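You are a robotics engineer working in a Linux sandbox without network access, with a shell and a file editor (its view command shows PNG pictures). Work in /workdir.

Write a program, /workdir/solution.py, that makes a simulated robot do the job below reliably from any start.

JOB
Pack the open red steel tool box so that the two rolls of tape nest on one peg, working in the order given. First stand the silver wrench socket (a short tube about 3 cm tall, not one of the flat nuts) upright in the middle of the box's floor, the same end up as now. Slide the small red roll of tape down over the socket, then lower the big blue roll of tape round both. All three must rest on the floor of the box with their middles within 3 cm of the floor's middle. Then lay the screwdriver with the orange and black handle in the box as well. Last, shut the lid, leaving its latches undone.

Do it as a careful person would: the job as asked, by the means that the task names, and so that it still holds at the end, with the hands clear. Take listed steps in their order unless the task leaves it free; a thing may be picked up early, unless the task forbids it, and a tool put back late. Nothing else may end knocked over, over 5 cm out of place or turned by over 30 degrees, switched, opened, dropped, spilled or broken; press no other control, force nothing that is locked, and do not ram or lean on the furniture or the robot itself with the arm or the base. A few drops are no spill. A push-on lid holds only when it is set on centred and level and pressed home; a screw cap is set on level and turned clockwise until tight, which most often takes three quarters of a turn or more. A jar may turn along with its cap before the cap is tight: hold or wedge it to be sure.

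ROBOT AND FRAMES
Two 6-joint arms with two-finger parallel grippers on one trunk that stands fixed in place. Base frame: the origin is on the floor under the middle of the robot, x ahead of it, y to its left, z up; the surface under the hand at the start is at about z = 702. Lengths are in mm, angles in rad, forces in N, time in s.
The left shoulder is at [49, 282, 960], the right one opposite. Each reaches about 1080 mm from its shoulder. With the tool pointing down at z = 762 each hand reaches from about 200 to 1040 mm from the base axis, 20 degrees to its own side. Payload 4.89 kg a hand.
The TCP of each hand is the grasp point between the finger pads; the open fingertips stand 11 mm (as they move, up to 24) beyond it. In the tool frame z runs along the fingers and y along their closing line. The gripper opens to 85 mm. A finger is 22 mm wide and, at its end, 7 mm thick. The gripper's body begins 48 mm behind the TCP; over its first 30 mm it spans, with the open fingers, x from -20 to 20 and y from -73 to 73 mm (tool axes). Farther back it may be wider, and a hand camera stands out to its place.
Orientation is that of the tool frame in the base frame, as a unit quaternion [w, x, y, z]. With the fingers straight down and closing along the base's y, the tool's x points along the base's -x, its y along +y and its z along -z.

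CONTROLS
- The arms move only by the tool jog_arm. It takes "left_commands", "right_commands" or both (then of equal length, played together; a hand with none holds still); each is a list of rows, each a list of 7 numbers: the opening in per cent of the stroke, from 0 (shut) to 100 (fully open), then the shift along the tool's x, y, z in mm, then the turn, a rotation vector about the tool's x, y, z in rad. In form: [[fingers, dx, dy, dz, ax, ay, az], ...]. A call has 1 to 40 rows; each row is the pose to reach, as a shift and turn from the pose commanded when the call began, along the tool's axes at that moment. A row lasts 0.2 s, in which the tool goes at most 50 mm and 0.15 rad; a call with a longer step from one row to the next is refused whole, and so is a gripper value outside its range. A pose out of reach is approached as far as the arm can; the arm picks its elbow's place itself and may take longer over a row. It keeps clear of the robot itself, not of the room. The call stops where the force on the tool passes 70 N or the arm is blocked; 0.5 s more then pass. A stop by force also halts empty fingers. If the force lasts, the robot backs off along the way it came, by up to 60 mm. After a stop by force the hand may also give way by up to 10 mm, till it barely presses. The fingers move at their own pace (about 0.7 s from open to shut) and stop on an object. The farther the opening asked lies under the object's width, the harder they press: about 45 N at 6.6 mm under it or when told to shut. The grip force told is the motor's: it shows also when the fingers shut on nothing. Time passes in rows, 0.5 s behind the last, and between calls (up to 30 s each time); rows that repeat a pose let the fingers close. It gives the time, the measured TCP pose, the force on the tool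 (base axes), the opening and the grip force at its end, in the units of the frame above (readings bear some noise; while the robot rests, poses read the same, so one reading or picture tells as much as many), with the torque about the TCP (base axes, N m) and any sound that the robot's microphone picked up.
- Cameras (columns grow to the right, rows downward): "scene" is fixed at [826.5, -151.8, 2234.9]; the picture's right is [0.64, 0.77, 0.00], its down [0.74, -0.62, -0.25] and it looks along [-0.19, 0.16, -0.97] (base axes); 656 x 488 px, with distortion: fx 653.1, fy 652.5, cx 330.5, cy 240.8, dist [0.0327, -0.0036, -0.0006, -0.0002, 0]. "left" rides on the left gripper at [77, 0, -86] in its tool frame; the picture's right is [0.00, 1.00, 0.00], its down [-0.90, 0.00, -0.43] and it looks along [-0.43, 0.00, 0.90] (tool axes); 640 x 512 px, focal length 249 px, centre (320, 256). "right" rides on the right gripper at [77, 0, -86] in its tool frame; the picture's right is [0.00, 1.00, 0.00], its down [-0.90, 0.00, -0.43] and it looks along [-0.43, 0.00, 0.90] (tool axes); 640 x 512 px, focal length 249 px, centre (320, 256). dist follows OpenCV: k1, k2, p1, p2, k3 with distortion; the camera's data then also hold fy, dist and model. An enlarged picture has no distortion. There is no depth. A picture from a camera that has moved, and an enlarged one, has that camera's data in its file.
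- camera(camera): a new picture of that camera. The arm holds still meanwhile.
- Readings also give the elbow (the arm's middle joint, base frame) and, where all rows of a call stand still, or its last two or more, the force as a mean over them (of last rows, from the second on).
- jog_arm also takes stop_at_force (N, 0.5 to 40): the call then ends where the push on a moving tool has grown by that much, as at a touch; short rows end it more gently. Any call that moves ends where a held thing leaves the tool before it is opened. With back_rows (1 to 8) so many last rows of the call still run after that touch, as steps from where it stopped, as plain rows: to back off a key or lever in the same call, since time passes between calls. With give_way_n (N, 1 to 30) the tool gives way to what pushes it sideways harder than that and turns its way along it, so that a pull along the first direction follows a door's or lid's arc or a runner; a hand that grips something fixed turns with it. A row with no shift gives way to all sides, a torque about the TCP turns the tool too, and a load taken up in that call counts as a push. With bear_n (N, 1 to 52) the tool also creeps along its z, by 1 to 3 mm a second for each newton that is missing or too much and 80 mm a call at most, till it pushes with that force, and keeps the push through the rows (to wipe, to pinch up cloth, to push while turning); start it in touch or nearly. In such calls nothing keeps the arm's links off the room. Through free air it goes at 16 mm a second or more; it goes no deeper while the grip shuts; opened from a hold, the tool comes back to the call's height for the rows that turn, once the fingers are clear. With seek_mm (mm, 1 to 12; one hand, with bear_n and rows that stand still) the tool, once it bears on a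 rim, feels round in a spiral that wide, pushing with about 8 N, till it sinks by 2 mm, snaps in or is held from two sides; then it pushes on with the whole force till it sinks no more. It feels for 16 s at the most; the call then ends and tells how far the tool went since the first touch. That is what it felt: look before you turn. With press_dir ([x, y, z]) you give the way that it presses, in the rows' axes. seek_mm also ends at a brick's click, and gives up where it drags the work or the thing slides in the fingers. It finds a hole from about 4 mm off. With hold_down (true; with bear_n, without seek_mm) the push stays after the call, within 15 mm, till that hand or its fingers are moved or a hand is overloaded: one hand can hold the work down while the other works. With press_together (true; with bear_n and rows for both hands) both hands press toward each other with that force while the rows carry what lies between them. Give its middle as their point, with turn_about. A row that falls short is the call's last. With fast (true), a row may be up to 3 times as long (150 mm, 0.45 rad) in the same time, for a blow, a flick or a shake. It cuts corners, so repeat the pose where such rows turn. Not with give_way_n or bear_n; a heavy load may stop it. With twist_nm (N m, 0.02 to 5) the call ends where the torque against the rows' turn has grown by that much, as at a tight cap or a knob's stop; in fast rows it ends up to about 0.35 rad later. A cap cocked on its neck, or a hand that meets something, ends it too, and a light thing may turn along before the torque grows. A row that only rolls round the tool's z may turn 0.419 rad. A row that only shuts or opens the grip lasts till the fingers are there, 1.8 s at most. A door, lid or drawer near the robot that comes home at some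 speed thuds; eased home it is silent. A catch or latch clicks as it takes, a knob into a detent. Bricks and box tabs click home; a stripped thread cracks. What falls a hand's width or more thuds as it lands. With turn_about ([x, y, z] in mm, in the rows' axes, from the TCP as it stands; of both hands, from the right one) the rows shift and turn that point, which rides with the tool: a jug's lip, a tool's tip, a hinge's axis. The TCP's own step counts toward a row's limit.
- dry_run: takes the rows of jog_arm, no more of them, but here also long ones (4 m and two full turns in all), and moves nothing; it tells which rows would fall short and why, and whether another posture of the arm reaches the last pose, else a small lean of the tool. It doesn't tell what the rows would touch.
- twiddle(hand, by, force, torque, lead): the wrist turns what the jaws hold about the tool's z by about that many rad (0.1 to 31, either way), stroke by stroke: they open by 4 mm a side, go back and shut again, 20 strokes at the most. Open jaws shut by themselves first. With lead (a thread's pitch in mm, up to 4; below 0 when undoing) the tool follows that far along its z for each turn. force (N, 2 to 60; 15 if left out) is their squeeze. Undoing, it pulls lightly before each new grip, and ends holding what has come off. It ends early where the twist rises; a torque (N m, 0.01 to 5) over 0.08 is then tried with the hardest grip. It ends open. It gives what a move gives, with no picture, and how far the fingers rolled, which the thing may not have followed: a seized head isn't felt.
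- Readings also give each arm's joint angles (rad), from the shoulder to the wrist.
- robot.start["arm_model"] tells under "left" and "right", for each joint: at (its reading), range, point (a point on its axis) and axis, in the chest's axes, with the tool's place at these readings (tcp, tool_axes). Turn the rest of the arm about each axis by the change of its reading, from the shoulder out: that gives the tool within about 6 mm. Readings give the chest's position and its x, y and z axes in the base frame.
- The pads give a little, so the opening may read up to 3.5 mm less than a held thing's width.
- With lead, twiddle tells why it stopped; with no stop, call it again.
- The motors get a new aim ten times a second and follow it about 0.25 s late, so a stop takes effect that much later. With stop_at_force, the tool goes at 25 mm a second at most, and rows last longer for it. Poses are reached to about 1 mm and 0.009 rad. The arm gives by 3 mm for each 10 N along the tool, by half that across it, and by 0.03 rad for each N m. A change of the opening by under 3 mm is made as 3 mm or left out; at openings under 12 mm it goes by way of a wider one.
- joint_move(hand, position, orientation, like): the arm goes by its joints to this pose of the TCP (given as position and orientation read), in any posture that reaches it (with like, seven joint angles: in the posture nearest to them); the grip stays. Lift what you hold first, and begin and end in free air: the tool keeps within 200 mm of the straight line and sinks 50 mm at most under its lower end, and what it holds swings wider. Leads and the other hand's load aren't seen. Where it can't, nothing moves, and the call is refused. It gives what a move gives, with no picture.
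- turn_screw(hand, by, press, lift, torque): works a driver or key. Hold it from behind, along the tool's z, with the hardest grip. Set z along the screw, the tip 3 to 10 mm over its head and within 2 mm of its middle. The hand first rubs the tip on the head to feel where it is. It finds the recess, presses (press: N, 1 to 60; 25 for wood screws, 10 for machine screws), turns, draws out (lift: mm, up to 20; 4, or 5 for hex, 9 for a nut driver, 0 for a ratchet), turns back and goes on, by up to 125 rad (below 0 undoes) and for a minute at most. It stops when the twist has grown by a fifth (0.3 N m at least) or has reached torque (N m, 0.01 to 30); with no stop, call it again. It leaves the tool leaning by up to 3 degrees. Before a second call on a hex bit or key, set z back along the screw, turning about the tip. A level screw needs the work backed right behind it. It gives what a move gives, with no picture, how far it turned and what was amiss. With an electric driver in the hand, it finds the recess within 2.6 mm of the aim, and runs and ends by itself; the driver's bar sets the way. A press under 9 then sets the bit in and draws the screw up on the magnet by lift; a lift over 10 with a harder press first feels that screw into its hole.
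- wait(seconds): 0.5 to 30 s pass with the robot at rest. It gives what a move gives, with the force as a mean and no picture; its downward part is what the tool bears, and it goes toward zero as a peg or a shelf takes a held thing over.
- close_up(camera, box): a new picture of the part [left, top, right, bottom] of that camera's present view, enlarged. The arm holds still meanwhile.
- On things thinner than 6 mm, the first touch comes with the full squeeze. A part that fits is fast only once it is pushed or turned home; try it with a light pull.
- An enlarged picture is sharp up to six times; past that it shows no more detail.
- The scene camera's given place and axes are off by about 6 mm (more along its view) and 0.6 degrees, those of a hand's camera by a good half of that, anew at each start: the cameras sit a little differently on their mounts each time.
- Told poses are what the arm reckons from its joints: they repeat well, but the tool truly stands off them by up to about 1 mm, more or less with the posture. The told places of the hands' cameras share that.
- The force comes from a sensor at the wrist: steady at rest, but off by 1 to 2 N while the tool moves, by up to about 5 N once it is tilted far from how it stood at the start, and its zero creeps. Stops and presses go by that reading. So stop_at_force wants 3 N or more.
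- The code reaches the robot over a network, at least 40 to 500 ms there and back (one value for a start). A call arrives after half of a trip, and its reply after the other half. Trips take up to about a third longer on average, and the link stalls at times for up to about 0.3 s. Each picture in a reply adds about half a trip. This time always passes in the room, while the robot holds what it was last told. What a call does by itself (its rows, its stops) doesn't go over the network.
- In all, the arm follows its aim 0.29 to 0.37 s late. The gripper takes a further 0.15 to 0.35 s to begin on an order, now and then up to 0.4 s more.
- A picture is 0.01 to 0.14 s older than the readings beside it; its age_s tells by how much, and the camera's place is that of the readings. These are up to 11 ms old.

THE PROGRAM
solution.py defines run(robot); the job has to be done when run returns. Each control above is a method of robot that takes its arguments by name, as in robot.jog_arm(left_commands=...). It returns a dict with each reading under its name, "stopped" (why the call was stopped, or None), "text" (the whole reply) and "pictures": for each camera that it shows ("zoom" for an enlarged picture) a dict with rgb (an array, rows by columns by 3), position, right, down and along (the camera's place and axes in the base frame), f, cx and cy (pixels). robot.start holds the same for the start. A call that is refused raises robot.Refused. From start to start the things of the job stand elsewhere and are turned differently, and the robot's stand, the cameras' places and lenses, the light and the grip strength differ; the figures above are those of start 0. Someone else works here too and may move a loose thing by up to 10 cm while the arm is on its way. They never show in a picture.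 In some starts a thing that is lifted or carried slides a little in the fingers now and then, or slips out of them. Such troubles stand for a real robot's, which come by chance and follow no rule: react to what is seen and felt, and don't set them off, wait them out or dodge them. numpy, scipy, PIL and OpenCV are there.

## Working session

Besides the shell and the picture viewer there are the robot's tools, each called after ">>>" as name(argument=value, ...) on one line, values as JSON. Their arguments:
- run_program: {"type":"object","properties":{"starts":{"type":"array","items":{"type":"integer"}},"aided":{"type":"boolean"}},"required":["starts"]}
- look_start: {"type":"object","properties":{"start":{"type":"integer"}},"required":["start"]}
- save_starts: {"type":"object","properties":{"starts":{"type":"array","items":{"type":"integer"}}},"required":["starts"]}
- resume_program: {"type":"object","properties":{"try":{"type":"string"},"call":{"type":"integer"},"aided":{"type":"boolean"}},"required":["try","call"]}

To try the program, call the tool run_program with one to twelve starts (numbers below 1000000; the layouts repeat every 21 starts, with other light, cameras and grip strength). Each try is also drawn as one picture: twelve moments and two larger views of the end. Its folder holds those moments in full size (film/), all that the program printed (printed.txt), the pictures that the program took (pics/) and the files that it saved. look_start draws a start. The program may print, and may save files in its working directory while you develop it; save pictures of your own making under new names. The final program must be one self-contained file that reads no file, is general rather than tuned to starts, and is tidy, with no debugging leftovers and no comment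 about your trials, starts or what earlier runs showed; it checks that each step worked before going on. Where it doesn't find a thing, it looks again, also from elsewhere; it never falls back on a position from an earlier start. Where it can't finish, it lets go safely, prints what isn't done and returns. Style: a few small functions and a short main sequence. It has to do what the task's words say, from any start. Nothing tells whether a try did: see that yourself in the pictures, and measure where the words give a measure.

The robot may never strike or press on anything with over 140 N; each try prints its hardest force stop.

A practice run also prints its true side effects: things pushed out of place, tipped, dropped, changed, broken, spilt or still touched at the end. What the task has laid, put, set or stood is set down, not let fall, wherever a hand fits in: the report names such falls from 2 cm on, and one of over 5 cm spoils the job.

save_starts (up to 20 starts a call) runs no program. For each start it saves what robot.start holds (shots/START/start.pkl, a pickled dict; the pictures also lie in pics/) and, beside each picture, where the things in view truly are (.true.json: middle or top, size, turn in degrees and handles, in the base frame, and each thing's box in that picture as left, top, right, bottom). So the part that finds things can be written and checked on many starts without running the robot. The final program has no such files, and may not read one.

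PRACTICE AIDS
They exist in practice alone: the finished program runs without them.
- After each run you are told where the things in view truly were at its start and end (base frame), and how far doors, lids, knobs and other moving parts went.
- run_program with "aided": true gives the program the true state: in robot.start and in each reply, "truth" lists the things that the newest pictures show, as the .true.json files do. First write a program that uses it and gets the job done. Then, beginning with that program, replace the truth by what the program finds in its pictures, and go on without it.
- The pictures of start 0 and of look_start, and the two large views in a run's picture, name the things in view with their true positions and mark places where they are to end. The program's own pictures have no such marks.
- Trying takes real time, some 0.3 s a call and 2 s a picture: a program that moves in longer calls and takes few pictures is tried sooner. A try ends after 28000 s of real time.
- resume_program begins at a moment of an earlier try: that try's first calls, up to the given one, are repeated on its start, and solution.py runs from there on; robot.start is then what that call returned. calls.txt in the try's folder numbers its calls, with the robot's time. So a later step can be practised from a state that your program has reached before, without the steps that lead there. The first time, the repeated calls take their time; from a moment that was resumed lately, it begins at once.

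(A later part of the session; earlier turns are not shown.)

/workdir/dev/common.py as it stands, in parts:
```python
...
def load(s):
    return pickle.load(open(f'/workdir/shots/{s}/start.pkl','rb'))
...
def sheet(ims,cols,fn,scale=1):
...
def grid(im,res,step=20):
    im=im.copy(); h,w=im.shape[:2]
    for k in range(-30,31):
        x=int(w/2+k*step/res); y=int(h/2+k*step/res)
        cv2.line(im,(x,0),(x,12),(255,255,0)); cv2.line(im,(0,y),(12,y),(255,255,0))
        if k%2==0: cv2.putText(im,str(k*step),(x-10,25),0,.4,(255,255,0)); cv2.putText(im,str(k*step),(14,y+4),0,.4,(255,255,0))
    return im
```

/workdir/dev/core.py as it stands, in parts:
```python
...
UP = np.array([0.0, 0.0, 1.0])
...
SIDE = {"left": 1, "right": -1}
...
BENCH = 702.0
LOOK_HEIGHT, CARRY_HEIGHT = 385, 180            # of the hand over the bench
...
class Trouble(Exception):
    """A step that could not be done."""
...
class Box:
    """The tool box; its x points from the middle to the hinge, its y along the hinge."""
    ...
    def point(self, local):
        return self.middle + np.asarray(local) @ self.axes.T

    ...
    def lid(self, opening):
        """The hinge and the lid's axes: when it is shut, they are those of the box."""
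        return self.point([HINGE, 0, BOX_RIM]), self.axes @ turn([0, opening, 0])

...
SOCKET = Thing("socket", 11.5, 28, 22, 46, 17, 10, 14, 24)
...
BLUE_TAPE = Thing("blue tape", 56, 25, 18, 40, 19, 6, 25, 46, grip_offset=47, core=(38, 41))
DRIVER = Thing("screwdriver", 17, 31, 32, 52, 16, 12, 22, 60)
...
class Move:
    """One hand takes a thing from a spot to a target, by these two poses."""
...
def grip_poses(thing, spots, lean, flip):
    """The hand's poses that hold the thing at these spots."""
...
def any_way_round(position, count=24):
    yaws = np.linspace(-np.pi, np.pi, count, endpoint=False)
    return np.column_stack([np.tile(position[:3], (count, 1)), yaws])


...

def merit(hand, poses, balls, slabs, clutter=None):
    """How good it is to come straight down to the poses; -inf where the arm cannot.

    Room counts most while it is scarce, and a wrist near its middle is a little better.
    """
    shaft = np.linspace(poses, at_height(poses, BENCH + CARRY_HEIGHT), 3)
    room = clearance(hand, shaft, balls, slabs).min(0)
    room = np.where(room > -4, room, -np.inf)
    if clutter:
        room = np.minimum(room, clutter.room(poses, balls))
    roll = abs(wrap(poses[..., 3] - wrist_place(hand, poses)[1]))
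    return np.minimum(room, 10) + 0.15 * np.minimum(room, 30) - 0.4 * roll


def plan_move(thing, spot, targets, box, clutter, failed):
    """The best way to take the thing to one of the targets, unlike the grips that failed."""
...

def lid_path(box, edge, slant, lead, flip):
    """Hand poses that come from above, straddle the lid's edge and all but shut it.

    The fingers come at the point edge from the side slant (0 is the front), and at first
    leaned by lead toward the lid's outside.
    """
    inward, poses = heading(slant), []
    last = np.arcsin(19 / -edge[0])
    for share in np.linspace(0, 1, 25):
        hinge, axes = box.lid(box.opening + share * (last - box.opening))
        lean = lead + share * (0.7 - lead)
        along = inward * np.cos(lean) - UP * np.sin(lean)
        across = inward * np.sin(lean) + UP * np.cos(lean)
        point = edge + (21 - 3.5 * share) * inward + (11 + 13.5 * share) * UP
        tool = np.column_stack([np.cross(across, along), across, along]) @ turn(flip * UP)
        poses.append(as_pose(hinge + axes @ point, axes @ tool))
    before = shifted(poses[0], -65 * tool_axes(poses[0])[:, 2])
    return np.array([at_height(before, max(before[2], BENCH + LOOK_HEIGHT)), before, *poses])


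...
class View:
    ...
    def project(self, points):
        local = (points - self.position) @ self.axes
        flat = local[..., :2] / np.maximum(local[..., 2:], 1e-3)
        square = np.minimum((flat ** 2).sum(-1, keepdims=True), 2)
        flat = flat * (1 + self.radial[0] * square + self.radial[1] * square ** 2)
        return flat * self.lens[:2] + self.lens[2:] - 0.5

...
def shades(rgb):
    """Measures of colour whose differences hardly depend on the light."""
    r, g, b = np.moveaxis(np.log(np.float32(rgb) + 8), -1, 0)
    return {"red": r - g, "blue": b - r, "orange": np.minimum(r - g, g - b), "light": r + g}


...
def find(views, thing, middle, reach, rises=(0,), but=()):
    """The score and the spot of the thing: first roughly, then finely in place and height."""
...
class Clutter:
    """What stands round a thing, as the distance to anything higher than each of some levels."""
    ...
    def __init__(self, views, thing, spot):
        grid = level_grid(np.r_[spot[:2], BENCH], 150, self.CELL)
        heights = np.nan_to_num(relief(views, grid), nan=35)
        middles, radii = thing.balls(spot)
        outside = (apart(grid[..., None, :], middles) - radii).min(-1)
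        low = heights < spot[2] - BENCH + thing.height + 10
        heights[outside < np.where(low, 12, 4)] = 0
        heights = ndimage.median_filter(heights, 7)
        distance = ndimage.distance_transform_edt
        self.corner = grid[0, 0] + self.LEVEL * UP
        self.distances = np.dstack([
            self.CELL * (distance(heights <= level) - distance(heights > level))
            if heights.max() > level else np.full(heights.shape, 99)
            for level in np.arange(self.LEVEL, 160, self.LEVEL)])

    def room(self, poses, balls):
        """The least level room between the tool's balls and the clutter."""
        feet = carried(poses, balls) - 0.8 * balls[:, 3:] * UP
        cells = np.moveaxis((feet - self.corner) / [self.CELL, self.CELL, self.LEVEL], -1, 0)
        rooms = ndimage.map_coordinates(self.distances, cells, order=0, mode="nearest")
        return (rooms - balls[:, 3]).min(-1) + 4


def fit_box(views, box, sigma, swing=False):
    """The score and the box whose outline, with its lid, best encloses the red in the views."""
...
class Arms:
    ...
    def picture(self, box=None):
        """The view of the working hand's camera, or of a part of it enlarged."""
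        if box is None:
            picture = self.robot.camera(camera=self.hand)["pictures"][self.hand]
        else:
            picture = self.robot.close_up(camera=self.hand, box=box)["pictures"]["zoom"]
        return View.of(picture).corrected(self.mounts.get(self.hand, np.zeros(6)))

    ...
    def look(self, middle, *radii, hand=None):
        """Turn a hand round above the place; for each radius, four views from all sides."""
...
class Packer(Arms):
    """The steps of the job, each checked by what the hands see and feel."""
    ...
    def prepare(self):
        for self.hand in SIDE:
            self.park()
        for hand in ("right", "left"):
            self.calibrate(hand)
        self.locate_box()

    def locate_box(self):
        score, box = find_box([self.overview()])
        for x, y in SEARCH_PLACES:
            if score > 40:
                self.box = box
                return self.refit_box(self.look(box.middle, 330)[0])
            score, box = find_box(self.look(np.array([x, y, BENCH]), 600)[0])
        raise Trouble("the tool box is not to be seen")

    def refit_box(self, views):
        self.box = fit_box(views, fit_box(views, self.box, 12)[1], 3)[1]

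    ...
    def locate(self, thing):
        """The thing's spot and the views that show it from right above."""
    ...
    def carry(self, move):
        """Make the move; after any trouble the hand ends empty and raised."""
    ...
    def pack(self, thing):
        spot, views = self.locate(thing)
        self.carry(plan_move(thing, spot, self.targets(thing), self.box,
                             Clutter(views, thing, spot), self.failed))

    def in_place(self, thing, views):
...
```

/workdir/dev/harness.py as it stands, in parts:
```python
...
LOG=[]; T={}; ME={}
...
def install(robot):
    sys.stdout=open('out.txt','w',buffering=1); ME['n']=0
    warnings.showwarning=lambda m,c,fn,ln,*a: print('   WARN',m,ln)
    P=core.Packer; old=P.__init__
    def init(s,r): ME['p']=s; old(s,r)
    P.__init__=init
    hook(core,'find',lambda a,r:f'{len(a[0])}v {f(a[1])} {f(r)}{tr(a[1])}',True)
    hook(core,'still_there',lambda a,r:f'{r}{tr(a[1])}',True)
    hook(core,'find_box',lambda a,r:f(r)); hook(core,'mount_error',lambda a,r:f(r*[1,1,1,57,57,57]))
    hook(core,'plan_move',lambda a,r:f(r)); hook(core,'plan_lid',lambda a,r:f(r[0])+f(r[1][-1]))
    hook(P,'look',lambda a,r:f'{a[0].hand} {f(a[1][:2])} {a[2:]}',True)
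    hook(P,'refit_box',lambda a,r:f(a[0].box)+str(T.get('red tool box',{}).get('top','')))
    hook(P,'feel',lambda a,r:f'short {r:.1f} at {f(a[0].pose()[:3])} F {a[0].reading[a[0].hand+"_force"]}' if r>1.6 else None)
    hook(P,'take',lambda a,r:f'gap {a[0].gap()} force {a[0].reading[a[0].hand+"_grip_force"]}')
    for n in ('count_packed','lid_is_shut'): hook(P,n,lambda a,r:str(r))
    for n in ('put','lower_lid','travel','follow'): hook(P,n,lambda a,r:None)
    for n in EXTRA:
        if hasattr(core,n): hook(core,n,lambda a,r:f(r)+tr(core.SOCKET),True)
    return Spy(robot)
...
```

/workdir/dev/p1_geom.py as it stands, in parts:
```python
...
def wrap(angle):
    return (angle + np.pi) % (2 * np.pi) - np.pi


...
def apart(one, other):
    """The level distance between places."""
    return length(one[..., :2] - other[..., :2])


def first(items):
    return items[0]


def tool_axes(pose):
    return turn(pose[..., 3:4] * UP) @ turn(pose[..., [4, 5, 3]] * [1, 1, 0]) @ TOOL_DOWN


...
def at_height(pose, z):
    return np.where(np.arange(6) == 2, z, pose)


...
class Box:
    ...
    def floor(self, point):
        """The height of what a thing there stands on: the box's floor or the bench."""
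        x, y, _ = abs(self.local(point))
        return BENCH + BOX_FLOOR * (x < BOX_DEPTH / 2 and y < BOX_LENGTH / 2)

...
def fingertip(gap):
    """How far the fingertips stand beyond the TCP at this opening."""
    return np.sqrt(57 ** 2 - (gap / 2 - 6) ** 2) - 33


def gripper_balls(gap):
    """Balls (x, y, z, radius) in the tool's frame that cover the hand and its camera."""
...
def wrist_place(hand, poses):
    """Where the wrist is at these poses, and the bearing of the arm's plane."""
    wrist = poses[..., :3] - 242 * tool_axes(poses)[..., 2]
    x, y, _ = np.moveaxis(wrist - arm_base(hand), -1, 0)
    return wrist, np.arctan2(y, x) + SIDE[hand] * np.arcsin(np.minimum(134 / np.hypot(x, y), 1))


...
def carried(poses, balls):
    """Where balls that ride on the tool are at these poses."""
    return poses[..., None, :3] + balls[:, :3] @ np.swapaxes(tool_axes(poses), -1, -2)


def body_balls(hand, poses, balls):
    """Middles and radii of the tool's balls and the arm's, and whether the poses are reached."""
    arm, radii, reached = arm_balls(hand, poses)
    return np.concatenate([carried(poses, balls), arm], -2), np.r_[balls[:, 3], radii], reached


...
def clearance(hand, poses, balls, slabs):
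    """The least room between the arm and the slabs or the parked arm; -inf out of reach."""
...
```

>>> run_program(starts=[1,3])

```text
start 1: the program ran to its end; ended at 604 s after 287 calls; force stops 0; side effects: none; picture: runs/011_start1/film.png
truly, at the start (base frame, mm): socket middle [388.0, -216.0, 716.0], turned 9.0 degrees; red tool box top [789.0, 189.0, 705.0], turned -91.0 degrees; insulating tape middle [391.0, -371.0, 711.0], turned 125.0 degrees; masking tape middle [574.0, -435.0, 714.0], turned 64.0 degrees; cross screwdriver middle [532.0, -148.0, 717.0], turned 63.0 degrees; tool box lid middle [955.0, 185.0, 896.0], turned to 100.0 degrees (shut 0.0, open 100.0); crimper anvil middle [624.0, 276.0, 819.0], slid to -0.0 (shut 0.0, open 11.0); right tool box latch middle [642.0, 53.0, 752.0], turned to 60.0 degrees (shut 0.0, open 60.0); crimper jaws middle [588.0, 272.0, 728.0], turned to -0.0 degrees (shut 0.0, open 6.0); rubber mallet middle [494.0, 247.0, 732.0], turned -127.0 degrees; left tool box latch middle [649.0, 332.0, 754.0], turned to 55.3 degrees (shut 0.0, open 60.0); spark plugs carton middle [665.0, -125.0, 729.0], turned -99.0 degrees; corner bead crimper middle [604.0, 416.0, 746.0], turned -84.0 degrees; red tool box middle [789.0, 189.0, 740.0], turned -91.0 degrees
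truly, at the end (base frame, mm): cross screwdriver middle [865.0, 249.0, 720.0], turned -66.0 degrees; tool box lid middle [789.0, 189.0, 799.0], turned to -0.0 degrees (shut 0.0, open 100.0); fuel bottle cap middle [700.0, -700.0, 886.0], turned -90.0 degrees
truly, parts that move: tool box lid turns from 0 (shut) to 100 (open) degrees: 100 at the start, -0 to 100 on the way, -0 at the end; crimper anvil slides from 0 (shut) to 11 (open) mm: -0 at the start, -0 to -0 on the way, -0 at the end; right tool box latch turns from 0 (shut) to 60 (open) degrees: 60 at the start, 60 to 60 on the way, 60 at the end; crimper jaws turns from 0 (shut) to 6 (open) degrees: -0 at the start, -0 to -0 on the way, -0 at the end; left tool box latch turns from 0 (shut) to 60 (open) degrees: 55.3 at the start, 55.2 to 55.5 on the way, 55.3 at the end; green brake pad box lid turns from 0 (shut) to 150 (open) degrees: -0 at the start, -0 to -0 on the way, -0 at the end; white hub carton right flap turns from -90 (shut) to 176 (open) degrees: 175 at the start, 175 to 175 on the way, 175 at the end; red-printed nail carton front flap turns from -90 (shut) to 176 (open) degrees: 176 at the start, 176 to 176 on the way, 176 at the end

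start 3: the program ran to its end; ended at 614 s after 294 calls; force stops 0; side effects: none; picture: runs/011_start3/film.png
truly, at the start (base frame, mm): socket middle [491.0, -108.0, 716.0], turned -109.0 degrees; red tool box top [789.0, 190.0, 705.0], turned -91.0 degrees; insulating tape middle [516.0, -372.0, 711.0], turned 16.0 degrees; masking tape middle [345.0, -187.0, 714.0], turned -128.0 degrees; cross screwdriver middle [484.0, 15.0, 717.0], turned 160.0 degrees; tool box lid middle [955.0, 186.0, 896.0], turned to 100.0 degrees (shut 0.0, open 100.0); crimper anvil middle [624.0, 276.0, 819.0], slid to -0.0 (shut 0.0, open 11.0); left tool box latch middle [649.0, 333.0, 754.0], turned to 55.3 degrees (shut 0.0, open 60.0); rubber mallet middle [494.0, 247.0, 732.0], turned -127.0 degrees; crimper jaws middle [588.0, 272.0, 728.0], turned to -0.0 degrees (shut 0.0, open 6.0); spark plugs carton middle [665.0, -125.0, 729.0], turned -99.0 degrees; corner bead crimper middle [604.0, 416.0, 746.0], turned -84.0 degrees
truly, at the end (base frame, mm): socket middle [791.0, 189.0, 719.0], turned -76.0 degrees; insulating tape middle [791.0, 189.0, 714.0], turned 38.0 degrees; masking tape middle [793.0, 196.0, 717.0], turned -60.0 degrees; cross screwdriver middle [744.0, 126.0, 720.0], turned 117.0 degrees; tool box lid middle [788.0, 189.0, 799.0], turned to -0.0 degrees (shut 0.0, open 100.0); fuel bottle cap middle [700.0, -700.0, 886.0], turned -90.0 degrees
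truly, parts that move: tool box lid turns from 0 (shut) to 100 (open) degrees: 100 at the start, -0 to 100 on the way, -0 at the end; crimper anvil slides from 0 (shut) to 11 (open) mm: -0 at the start, -0 to -0 on the way, -0 at the end; left tool box latch turns from 0 (shut) to 60 (open) degrees: 55.3 at the start, 55.2 to 55.5 on the way, 55.2 at the end; crimper jaws turns from 0 (shut) to 6 (open) degrees: -0 at the start, -0 to -0 on the way, -0 at the end; right tool box latch turns from 0 (shut) to 60 (open) degrees: 60 at the start, 60 to 60 on the way, 60 at the end; white hub carton right flap turns from -90 (shut) to 176 (open) degrees: 175 at the start, 175 to 175 on the way, 175 at the end; green brake pad box lid turns from 0 (shut) to 150 (open) degrees: -0 at the start, -0 to -0 on the way, -0 at the end; blue brake pad box lid turns from 0 (shut) to 150 (open) degrees: -0 at the start, -0 to -0 on the way, -0 at the end
```

```bash
cd /workdir; cat runs/011_start1/out.txt; grep -v "find\|look" runs/011_start3/out.txt | tail -22
```

```text
    22 #11 look right [480.0 -80.0] (260,)
    28 #15 mount_error [1.2 -2.4 -3.3 -0.14 -0.05 -0.56]
    51 #25 look left [480.0 -80.0] (260,)
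    58 #29 mount_error [-3.5 1.6 -4.8 0.08 0.16 -0.28]
    66 #31 find_box (57.54 Box([803.6 187.9 702.0] -0.4 96.1))
    82 #40 look left [803.6 187.9] (330,)
    82 #40 refit_box Box([812.7 189.6 702.0] -1.1 96.1)
    97 #49 look left [450.0 -80.0] (250,)
    97 #49 find 4v socket (0.97 [387.0 -216.0 705.0 0.00])
   111 #58 look left [387.0 -216.0] (190,)
   111 #58 find 4v socket (1.07 [387.5 -216.0 702.0 0.00])
   111 #58 plan_move Move(socket left grip [387.5 -216.0 732.8 -0.79 -0.00 0.00] rel [812.7 189.6 735.8 -0.26 -0.00 0.00])
   124 #62 still_there True
   130 #64 take gap 20.8 force 40.5
   147 #69 feel short 4.6 at [812.8 189.3 733.4] F [-0.2, 0.1, 1.9]
   170 #85 look left [812.7 189.6] (330, 100)
   170 #85 refit_box Box([812.0 189.8 702.0] -1.1 96.1)
   170 #85 find 4v socket (1.01 [812.0 189.8 705.0 0.00])
   170 #85 count_packed 1
   175 #87 find 1v red tape (0.55 [389.5 -376.0 702.0 0.00])
   191 #96 look right [389.5 -376.0] (190,)
   191 #96 find 4v red tape (0.94 [391.0 -371.0 703.0 0.00])
   191 #96 plan_move Move(red tape left grip [391.0 -371.0 725.2 -1.05 -0.00 0.00] rel [812.0 189.8 727.2 -0.26 -0.00 0.00])
   210 #101 find 1v red tape (1.14 [390.5 -370.5 703.0 0.00])
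   210 #101 still_there True
   216 #103 take gap 61.6 force 40.1
   227 #107 find 1v red tape (1.50 [811.4 191.0 754.9 0.00])
   235 #110 feel short 8.3 at [813.5 189.0 728.5] F [-0.1, -0.3, 1.5]
   257 #126 look left [812.0 189.8] (330, 100)
   257 #126 refit_box Box([811.7 190.0 702.0] -1.0 96.1)
   257 #126 find 4v socket (0.25 [813.2 215.5 705.0 0.00])
   257 #126 find 4v red tape (1.12 [812.2 189.5 706.0 0.00])
   257 #126 count_packed 2
   262 #128 find 1v blue tape (0.65 [573.0 -439.5 702.0 0.00])
   278 #137 look right [573.0 -439.5] (190,)
   278 #137 find 4v blue tape (1.36 [574.0 -435.0 703.0 0.00])
   278 #137 plan_move Move(blue tape right grip [589.6 -390.5 740.4 -0.26 -0.00 0.20] rel [796.6 145.0 742.4 2.88 0.00 0.20])
   292 #141 find 1v blue tape (1.36 [573.5 -435.0 703.0 0.00])
   292 #141 still_there True
   297 #143 take gap 17.9 force 40.2
   309 #147 find 1v blue tape (0.88 [812.1 189.2 755.6 0.00])
   319 #151 feel short 8.8 at [794.3 139.0 743.1] F [0.8, 0.0, 0.3]
   346 #168 look left [811.7 190.0] (330, 100)
   346 #168 refit_box Box([812.5 190.3 702.0] -1.1 96.1)
   346 #168 find 4v socket (0.27 [774.0 184.8 705.0 0.00])
   346 #168 find 4v red tape (1.10 [812.0 189.3 706.0 0.00])
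   346 #168 find 4v blue tape (1.64 [808.0 183.8 706.0 0.00])
   346 #168 count_packed 3
   352 #170 find 1v screwdriver (0.74 [506.0 -198.5 702.0 1.10])
   372 #179 look left [506.0 -198.5] (190,)
   372 #179 find 4v screwdriver (0.93 [507.5 -194.5 701.0 1.10])
   372 #179 plan_move Move(screwdriver left grip [507.5 -194.5 728.1 4.24 0.00 0.00] rel [834.7 299.8 732.1 8.4 0.00 0.00])
   388 #183 find 1v screwdriver (0.84 [506.0 -197.5 701.0 1.10])
   388 #183 still_there True
   394 #185 take gap 33.6 force 41.1
   STOP stopped in row 5 (left hand): the held thing left the tool; the commanded pose is now the measured one
   !! follow: Trouble('a thing slipped out of the fingers') pose [507.6 -194.0 844.4 -2.05 0.00 -0.00] gap 0.0 t=395.1
trying again: a thing slipped out of the fingers
   415 #201 look left [812.5 190.3] (330, 100)
   415 #201 refit_box Box([811.9 190.1 702.0] -1.3 96.1)
   415 #201 find 4v socket (0.29 [773.4 183.6 705.0 0.00])
   415 #201 find 4v red tape (1.11 [812.4 189.1 706.0 0.00])
   415 #201 find 4v blue tape (1.65 [807.9 183.6 706.0 0.00])
   415 #201 find 4v screwdriver (0.36 [809.4 150.1 704.0 0.77])
   415 #201 count_packed 3
   433 #210 look left [507.7 -194.2] (190,)
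   433 #210 find 4v screwdriver (0.93 [503.7 -194.7 700.0 1.05])
   433 #210 plan_move Move(screwdriver left grip [503.7 -194.7 727.1 4.19 0.00 0.00] rel [834.3 299.7 732.1 8.4 0.00 0.00])
   449 #214 find 1v screwdriver (0.82 [501.7 -198.7 700.0 1.05])
   449 #214 still_there True
   456 #216 take gap 33.6 force 40.4
   STOP stopped in row 6 (left hand): the held thing left the tool; the commanded pose is now the measured one
   !! follow: Trouble('a thing slipped out of the fingers') pose [503.9 -194.5 857.4 -2.09 0.00 0.01] gap 0.0 t=457.5
trying again: a thing slipped out of the fingers
   477 #232 look left [811.9 190.1] (330, 100)
   477 #232 refit_box Box([812.2 190.0 702.0] -1.1 96.1)
   477 #232 find 4v socket (0.30 [773.7 184.0 705.0 0.00])
   477 #232 find 4v red tape (1.09 [812.2 189.0 706.0 0.00])
   477 #232 find 4v blue tape (1.62 [807.7 183.5 706.0 0.00])
   477 #232 find 4v screwdriver (0.36 [808.2 150.5 705.0 0.75])
   477 #232 count_packed 3
   495 #241 look left [504.0 -194.4] (190,)
   495 #241 find 4v screwdriver (0.94 [503.5 -200.4 701.0 1.12])
   495 #241 plan_move Move(screwdriver left grip [503.5 -200.4 728.1 4.26 0.00 0.00] rel [834.2 299.6 732.1 8.4 0.00 0.00])
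   510 #245 find 1v screwdriver (0.83 [502.0 -203.9 701.0 1.12])
   510 #245 still_there True
   516 #247 take gap 33.6 force 40.6
   534 #251 feel short 2.0 at [833.1 300.6 739.8] F [-2.4, -0.7, 0.0]
   536 #252 feel short 11.3 at [833.5 300.3 736.4] F [-0.7, -0.6, 0.3]
   557 #268 look left [812.2 190.0] (330, 100)
   557 #268 refit_box Box([812.0 189.9 702.0] -1.1 96.1)
   557 #268 find 4v socket (0.27 [773.5 183.4 705.0 0.00])
   557 #268 find 4v red tape (1.10 [812.0 189.4 706.0 0.00])
   557 #268 find 4v blue tape (1.65 [808.0 183.9 706.0 0.00])
   557 #268 find 4v screwdriver (0.86 [842.0 298.4 707.0 5.11])
   557 #268 count_packed 4
   557 #268 plan_lid left[713.1 241.9 820.1 4.69 0.79 0.00]
   SOUND heard: thud 584.7
   600 #286 look left [732.0 191.5] (200,)
   600 #286 lid_is_shut True
done: the box is packed and shut
cpu 51 calls 287
   379 #188 feel short 6.6 at [803.8 239.8 742.5] F [-0.4, 0.5, 0.0]
   402 #204 refit_box Box([788.5 189.5 702.0] -1.3 99.8)
   402 #204 count_packed 3
   426 #215 plan_move Move(screwdriver left grip [531.5 -3.0 728.1 5.92 0.00 0.00] rel [766.0 80.0 732.1 5.21 0.00 0.00])
   445 #219 still_there True
   451 #221 take gap 33.3 force 29.0
   STOP stopped in row 5 (left hand): the held thing left the tool; the commanded pose is now the measured one
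   !! follow: Trouble('a thing slipped out of the fingers') pose [531.2 -3.1 831.5 -0.36 0.00 0.00] gap 9.9 t=452.3
trying again: a thing slipped out of the fingers
   473 #237 refit_box Box([788.7 189.3 702.0] -1.4 99.8)
   473 #237 count_packed 3
   490 #246 plan_move Move(screwdriver left grip [535.8 -2.7 727.1 6.00 0.00 0.00] rel [766.1 79.9 732.1 5.21 0.00 0.00])
   508 #250 still_there True
   514 #252 take gap 33.5 force 28.7
   530 #257 feel short 5.2 at [766.6 80.0 730.3] F [-0.1, 0.7, 0.7]
   551 #273 refit_box Box([788.7 189.6 702.0] -1.2 99.8)
   551 #273 count_packed 4
   551 #273 plan_lid right[715.4 14.8 820.5 -0.63 0.82 0.09]
   SOUND heard: thud 588.0
   610 #293 lid_is_shut True
done: the box is packed and shut
cpu 45 calls 294
```

View /workdir/runs/011_start1/film.png

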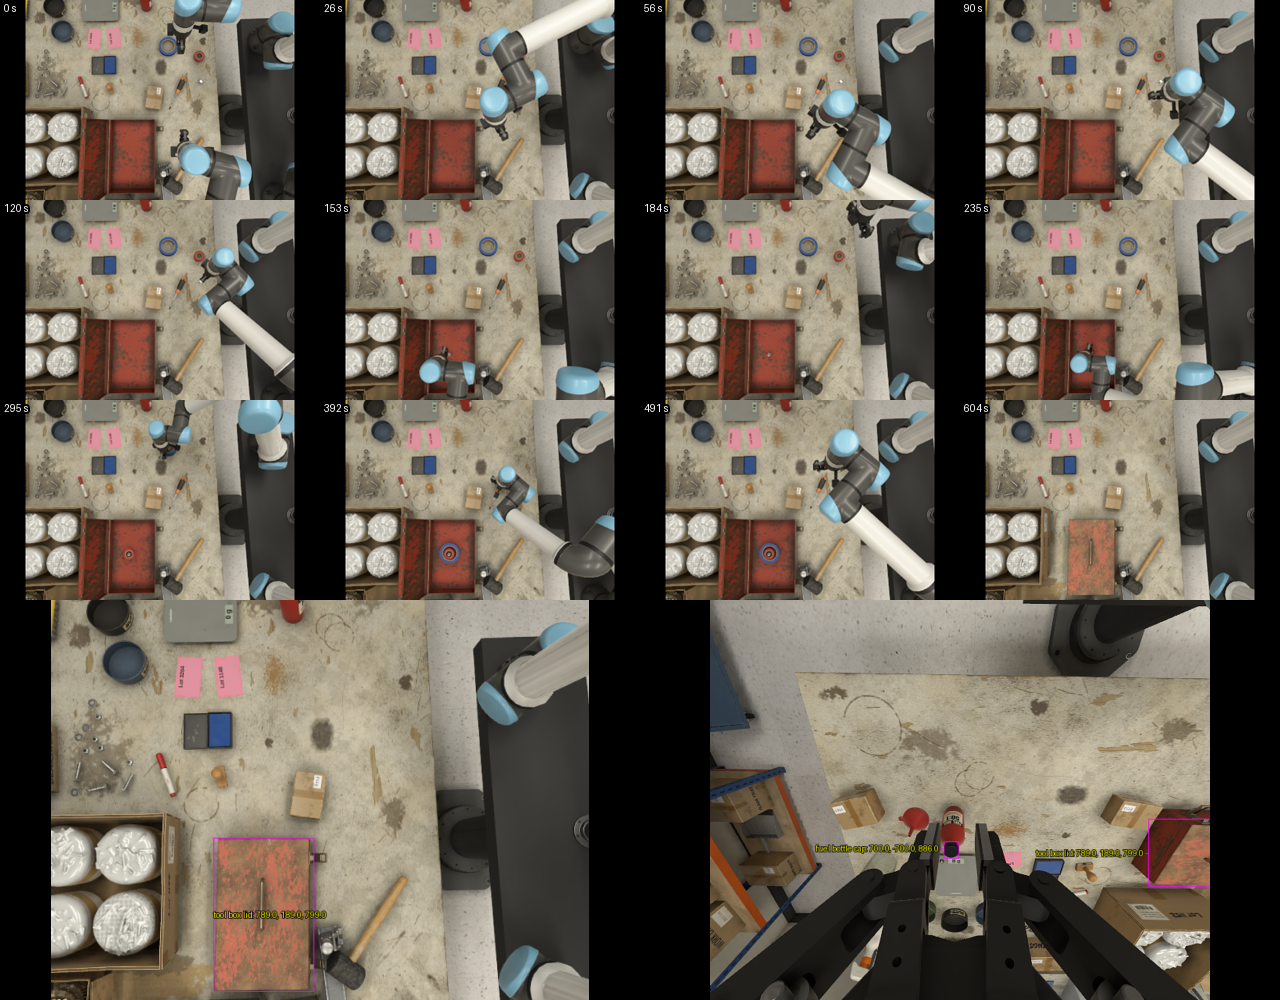

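```bash
cd /workdir/dev; cat > t_box2.py <<'E'
import pickle,sys
from core import *; from common import sheet
L=pickle.load(open('../runs/011_start1/log.pkl','rb'))
V=[e for e in L if e['tag']=='look' and e['args'][1]==330][0]['result'][0]
ims=[]
for v in V:
    im=v.rgb.copy()
    for b,c in ((Box(np.array([789,189,702.]),-.018,1.745),(0,255,0)),(Box(np.array([812,189.6,702.]),-.018,np.radians(96.1)),(255,255,0))):
        body=np.array([*product((-120,120),(-191,191),(0,76))]); lid=np.array([*product((-243,0),(-191,191),(0,22))]); h,a=b.lid(b.opening)
        for c3 in (b.point(body),h+lid@a.T): cv2.polylines(im,[cv2.convexHull(np.int32(v.project(c3)))],True,c)
    ims.append(im)
ims+=[np.uint8((np.clip(shades(v.rgb)['red'],.1,.55)-.1)*560) for v in V]
sheet(ims,4,'a.png',.7)
for op in (96,100):
  for sg in (12,3):
    for x in (780,789,800,812):
        sc,b=fit_box(V,Box(np.array([x,189,702.]),-.018,np.radians(op)),sg); print(op,sg,x,round(sc),b.middle.round(1))
E
python t_box2.py
```

```text
96 12 780 166 [789.6 190.6 702. ]
96 12 789 165 [789.4 189.8 702. ]
96 12 800 166 [789.5 189.8 702. ]
96 12 812 74 [811.8 189.2 702. ]
96 3 780 132 [789.7 189.8 702. ]
96 3 789 131 [789.5 189.8 702. ]
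96 3 800 127 [789.9 190.9 702. ]
96 3 812 58 [812.2 190.  702. ]
100 12 780 172 [789.6 190.2 702. ]
100 12 789 173 [789.7 189.7 702. ]
100 12 800 163 [789.2 188.3 702. ]
100 12 812 73 [813.1 189.3 702. ]
100 3 780 143 [789.7 190.3 702. ]
100 3 789 142 [789.8 190.4 702. ]
100 3 800 43 [805.2 190.2 702. ]
100 3 812 57 [811.8 189.8 702. ]
```

View /workdir/dev/a.png

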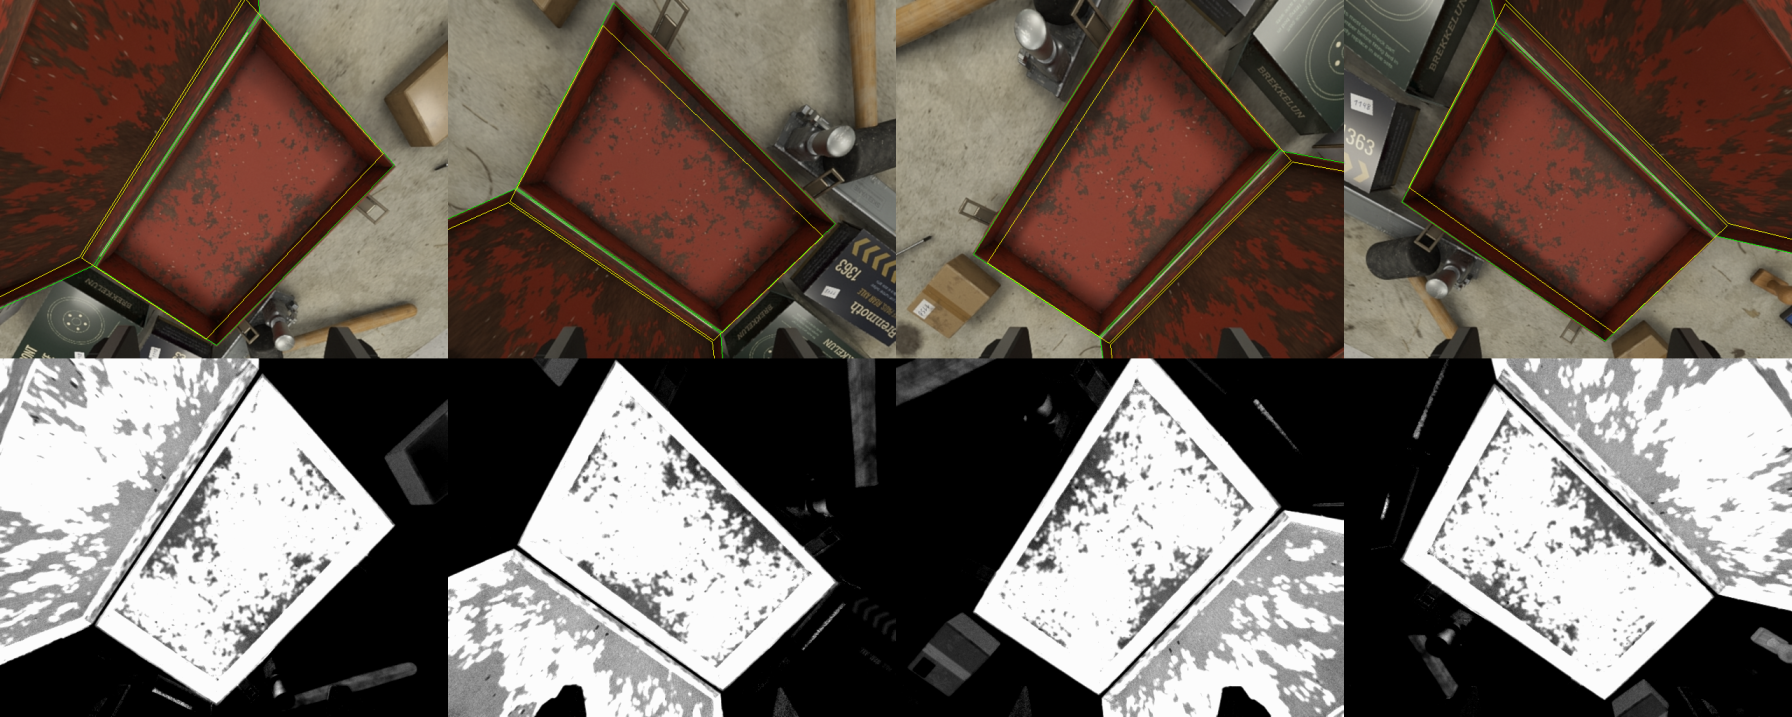

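```bash
cd /workdir/dev; python - <<'E'
s=open('p2_plan.py').read()
a=s.index('def merit('); b=s.index('def lid_path')
s=s[:a]+'''def level_ways(thing, spot, targets):
    """Ways (cost, spots, grips, targets, releases) to move the thing without tipping it."""
    spots = spot[None] if thing is DRIVER else any_way_round(spot)
    for lean, flip in product(sorted(np.linspace(-0.6, 0.6, 13), key=abs), (0, np.pi)):
        yield (abs(lean) * (40 if thing is BLUE_TAPE else 15), spots,
               grip_poses(thing, spots, lean, flip), targets, grip_poses(thing, targets, lean, flip))


def tipping_ways(spot, lying, targets):
    """Ways to tip the socket by a quarter turn; a lying one comes up with the end at its yaw."""
    def poses(spots, lean, flat):
        poses = np.column_stack([spots, 0 * spots[:, 3], 0 * spots[:, 3] + lean])
        poses[:, 2] += SOCKET.radius if flat else SOCKET.height / 2
        poses[:, :3] -= fingertip(SOCKET.width) * tool_axes(poses)[..., 2]
        return poses

    for before, after, flip in ((0.96, -0.61, 0), (-0.61, 0.96, np.pi)):
        spots = spot[None] + [0, 0, 0, flip] if lying else any_way_round(spot)
        yield 0, spots, poses(spots, before, lying), targets, poses(targets, after, not lying)


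def merit(hand, poses, balls, slabs, clutter):
    """How good it is to come straight down to the poses; -inf where the arm cannot.

    Room counts most while it is scarce, and a wrist near its middle is a little better.
    """
    shaft = np.linspace(poses, at_height(poses, BENCH + CARRY_HEIGHT), 3)
    room = clearance(hand, shaft, balls, slabs).min(0)
    room = np.where(room > -4, np.minimum(room, clutter.room(poses, balls)), -np.inf)
    roll = abs(wrap(poses[..., 3] - wrist_place(hand, poses)[1]))
    return np.minimum(room, 10) + 0.15 * np.minimum(room, 30) - 0.4 * roll


def best_move(thing, ways, slabs, target_slabs, clutter, failed):
    """The best of the ways for either hand, if possible unlike the grips that have failed."""
    balls, best, move = gripper_balls(thing.opening), -np.inf, None
    for (cost, spots, grips, targets, releases), hand in product(ways, SIDE):
        if best > 29 - cost:
            break
        take = merit(hand, grips, balls, slabs, clutter)
        give = merit(hand, releases, balls, target_slabs, clutter)
        for grip in failed:
            take -= 20 * ((apart(grips, grip) < 15) & (abs(np.sin(grips[:, 3] - grip[3])) < 0.35))
        i, j = take.argmax(), give.argmax()
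        if take[i] + give[j] - cost > best:
            best = take[i] + give[j] - cost
            move = Move(thing, hand, spots[i], targets[j], grips[i], releases[j])
    if move is None:
        raise Trouble(f"no hand can move the {thing.name} as it must")
    return move


'''+s[b:]
open('p2_plan.py','w').write(s)

s=open('p1_geom.py').read()
s=s.replace('''    return np.concatenate([carried(poses, balls), arm], -2)''','''    reached &= (arm[..., 2] - radii).min(-1) > BENCH + 95
    return np.concatenate([carried(poses, balls), arm], -2)''')
open('p1_geom.py','w').write(s)

s=open('p5_find.py').read()
s=s.replace('''        self.corner = grid[0, 0] + self.LEVEL * UP
''','''        self.grid = grid
''').replace('''        cells = np.moveaxis((feet - self.corner) / [self.CELL, self.CELL, self.LEVEL], -1, 0)
        rooms = ndimage.map_coordinates(self.distances, cells, order=0, mode="nearest")
        return (rooms - balls[:, 3]).min(-1) + 4
''','''        cells = (feet - self.grid[0, 0]) / [self.CELL, self.CELL, self.LEVEL]
        cells[..., 2] = np.maximum(cells[..., 2] - 1, 0)
        rooms = ndimage.map_coordinates(self.distances, np.moveaxis(cells, -1, 0), order=0, cval=99)
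        return (rooms - balls[:, 3]).min(-1) + 4

    def free_places(self):
        """A few places near the middle with nothing round them, the freest first."""
        places, rooms = (table[48:-48:24, 48:-48:24] for table in (self.grid, self.distances))
        order = np.argsort(-np.minimum(rooms[..., 0], 90), axis=None, kind="stable")
        return places.reshape(-1, 3)[order[:8]]
''')
open('p5_find.py','w').write(s)

s=open('p7_job.py').read()
s=s.replace('''        self.box = fit_box(views, fit_box(views, self.box, 12)[1], 3)[1]''','''        guesses = [replace(self.box, middle=self.box.point([x, 0, 0])) for x in (-30, 0, 30)]
        rough = max((fit_box(views, guess, 8) for guess in guesses), key=first)[1]
        self.box = fit_box(views, rough, 2.5, swing=True)[1]''').replace('box.middle, 330','box.middle, 600')
s=s.replace('''        self.carry(plan_move(thing, spot, self.targets(thing), self.box,
                             Clutter(views, thing, spot), self.failed))
''','''        ways = level_ways(thing, spot, self.targets(thing))
        self.carry(best_move(thing, ways, self.box.slabs(), self.box.slabs(hemmed_in=True),
                             Clutter(views, thing, spot), self.failed))

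    def tip_socket(self, spot, lying, views):
        clutter, slabs = Clutter(views, SOCKET, spot), self.box.slabs()
        targets = np.vstack([any_way_round(np.r_[place[:2], self.box.floor(place)])
                             for place in clutter.free_places()])
        ways = tipping_ways(spot, lying, targets)
        move = best_move(SOCKET, ways, slabs, slabs, clutter, self.failed)
        self.carry(move)
        return move
''')
open('p7_job.py','w').write(s)
s=open('harness.py').read().replace("'plan_move'","'best_move'"); open('harness.py','w').write(s)
E
sh mk.sh
cat > collect.py <<'E'
from core import *; import core, harness as H
rng=np.random.default_rng()
def main(robot):
    p=core.Packer(robot); p.prepare()
    spot,views=p.locate(SOCKET); petals=UP.copy()
    def snap(place):
        wide,close=p.look(place,190,55)
        sc,sp=core.find(wide,SOCKET,np.r_[place[:2],BENCH],100,(0,3))
        t=H.T['socket']; true=np.r_[t['centre'][:2],p.box.floor(np.array(t['centre'])),0]
        H.LOG.append(dict(tag='stance',views=close,wide=wide,petals=petals.copy(),true=dict(t),found=sp,score=sc)); print('   STANCE',petals.round(2),t)
        return true,wide
    def turnit(spot,views):
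        nonlocal petals
        lying=H.T['socket']['tilt']>45 and H.T['socket']['tilt']<135
        if lying: spot[3]=np.arctan2(petals[1],petals[0])+np.pi*(rng.random()<.6)
        m=p.tip_socket(spot,lying,views)
        petals=tool_axes(m.release)@tool_axes(m.grip).T@petals
        return m.target
    place=spot
    for k in range(7):
        spot,views=snap(place)
        try:
            if k==3 or k==5:
                th=replace(SOCKET); lying=45<H.T['socket']['tilt']<135
                # level move into the box
                if lying:
                    spot[3]=np.arctan2(petals[1],petals[0]); tg=any_way_round(p.box.point([0,rng.uniform(-20,20),3]),5)
                    ways=[(0,spot[None],grip_poses(SOCKET,spot[None]-[0,0,5,0],l,f),tg,grip_poses(SOCKET,tg-[0,0,5,0],l,f)) for l in (0,.3,-.3) for f in (0,np.pi)]
                else: ways=level_ways(SOCKET,spot,any_way_round(p.box.point([0,rng.uniform(-20,20),3])))
                m=core.best_move(SOCKET,ways,p.box.slabs(),p.box.slabs(True),Clutter(views,SOCKET,spot),p.failed); p.carry(m)
                petals=tool_axes(m.release)@tool_axes(m.grip).T@petals; place=m.target
            else: place=turnit(spot,views)
        except Trouble as e: print('TROUBLE',e); break
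        p.picture(); place=np.array(H.T['socket']['centre'])
    snap(place)
E
cat > ../solution.py <<'E'
import sys; sys.path.insert(0,'/workdir/dev')
import harness, collect
def run(robot):
    harness.run(robot,collect.main)
E
```

```text
(no output)
```

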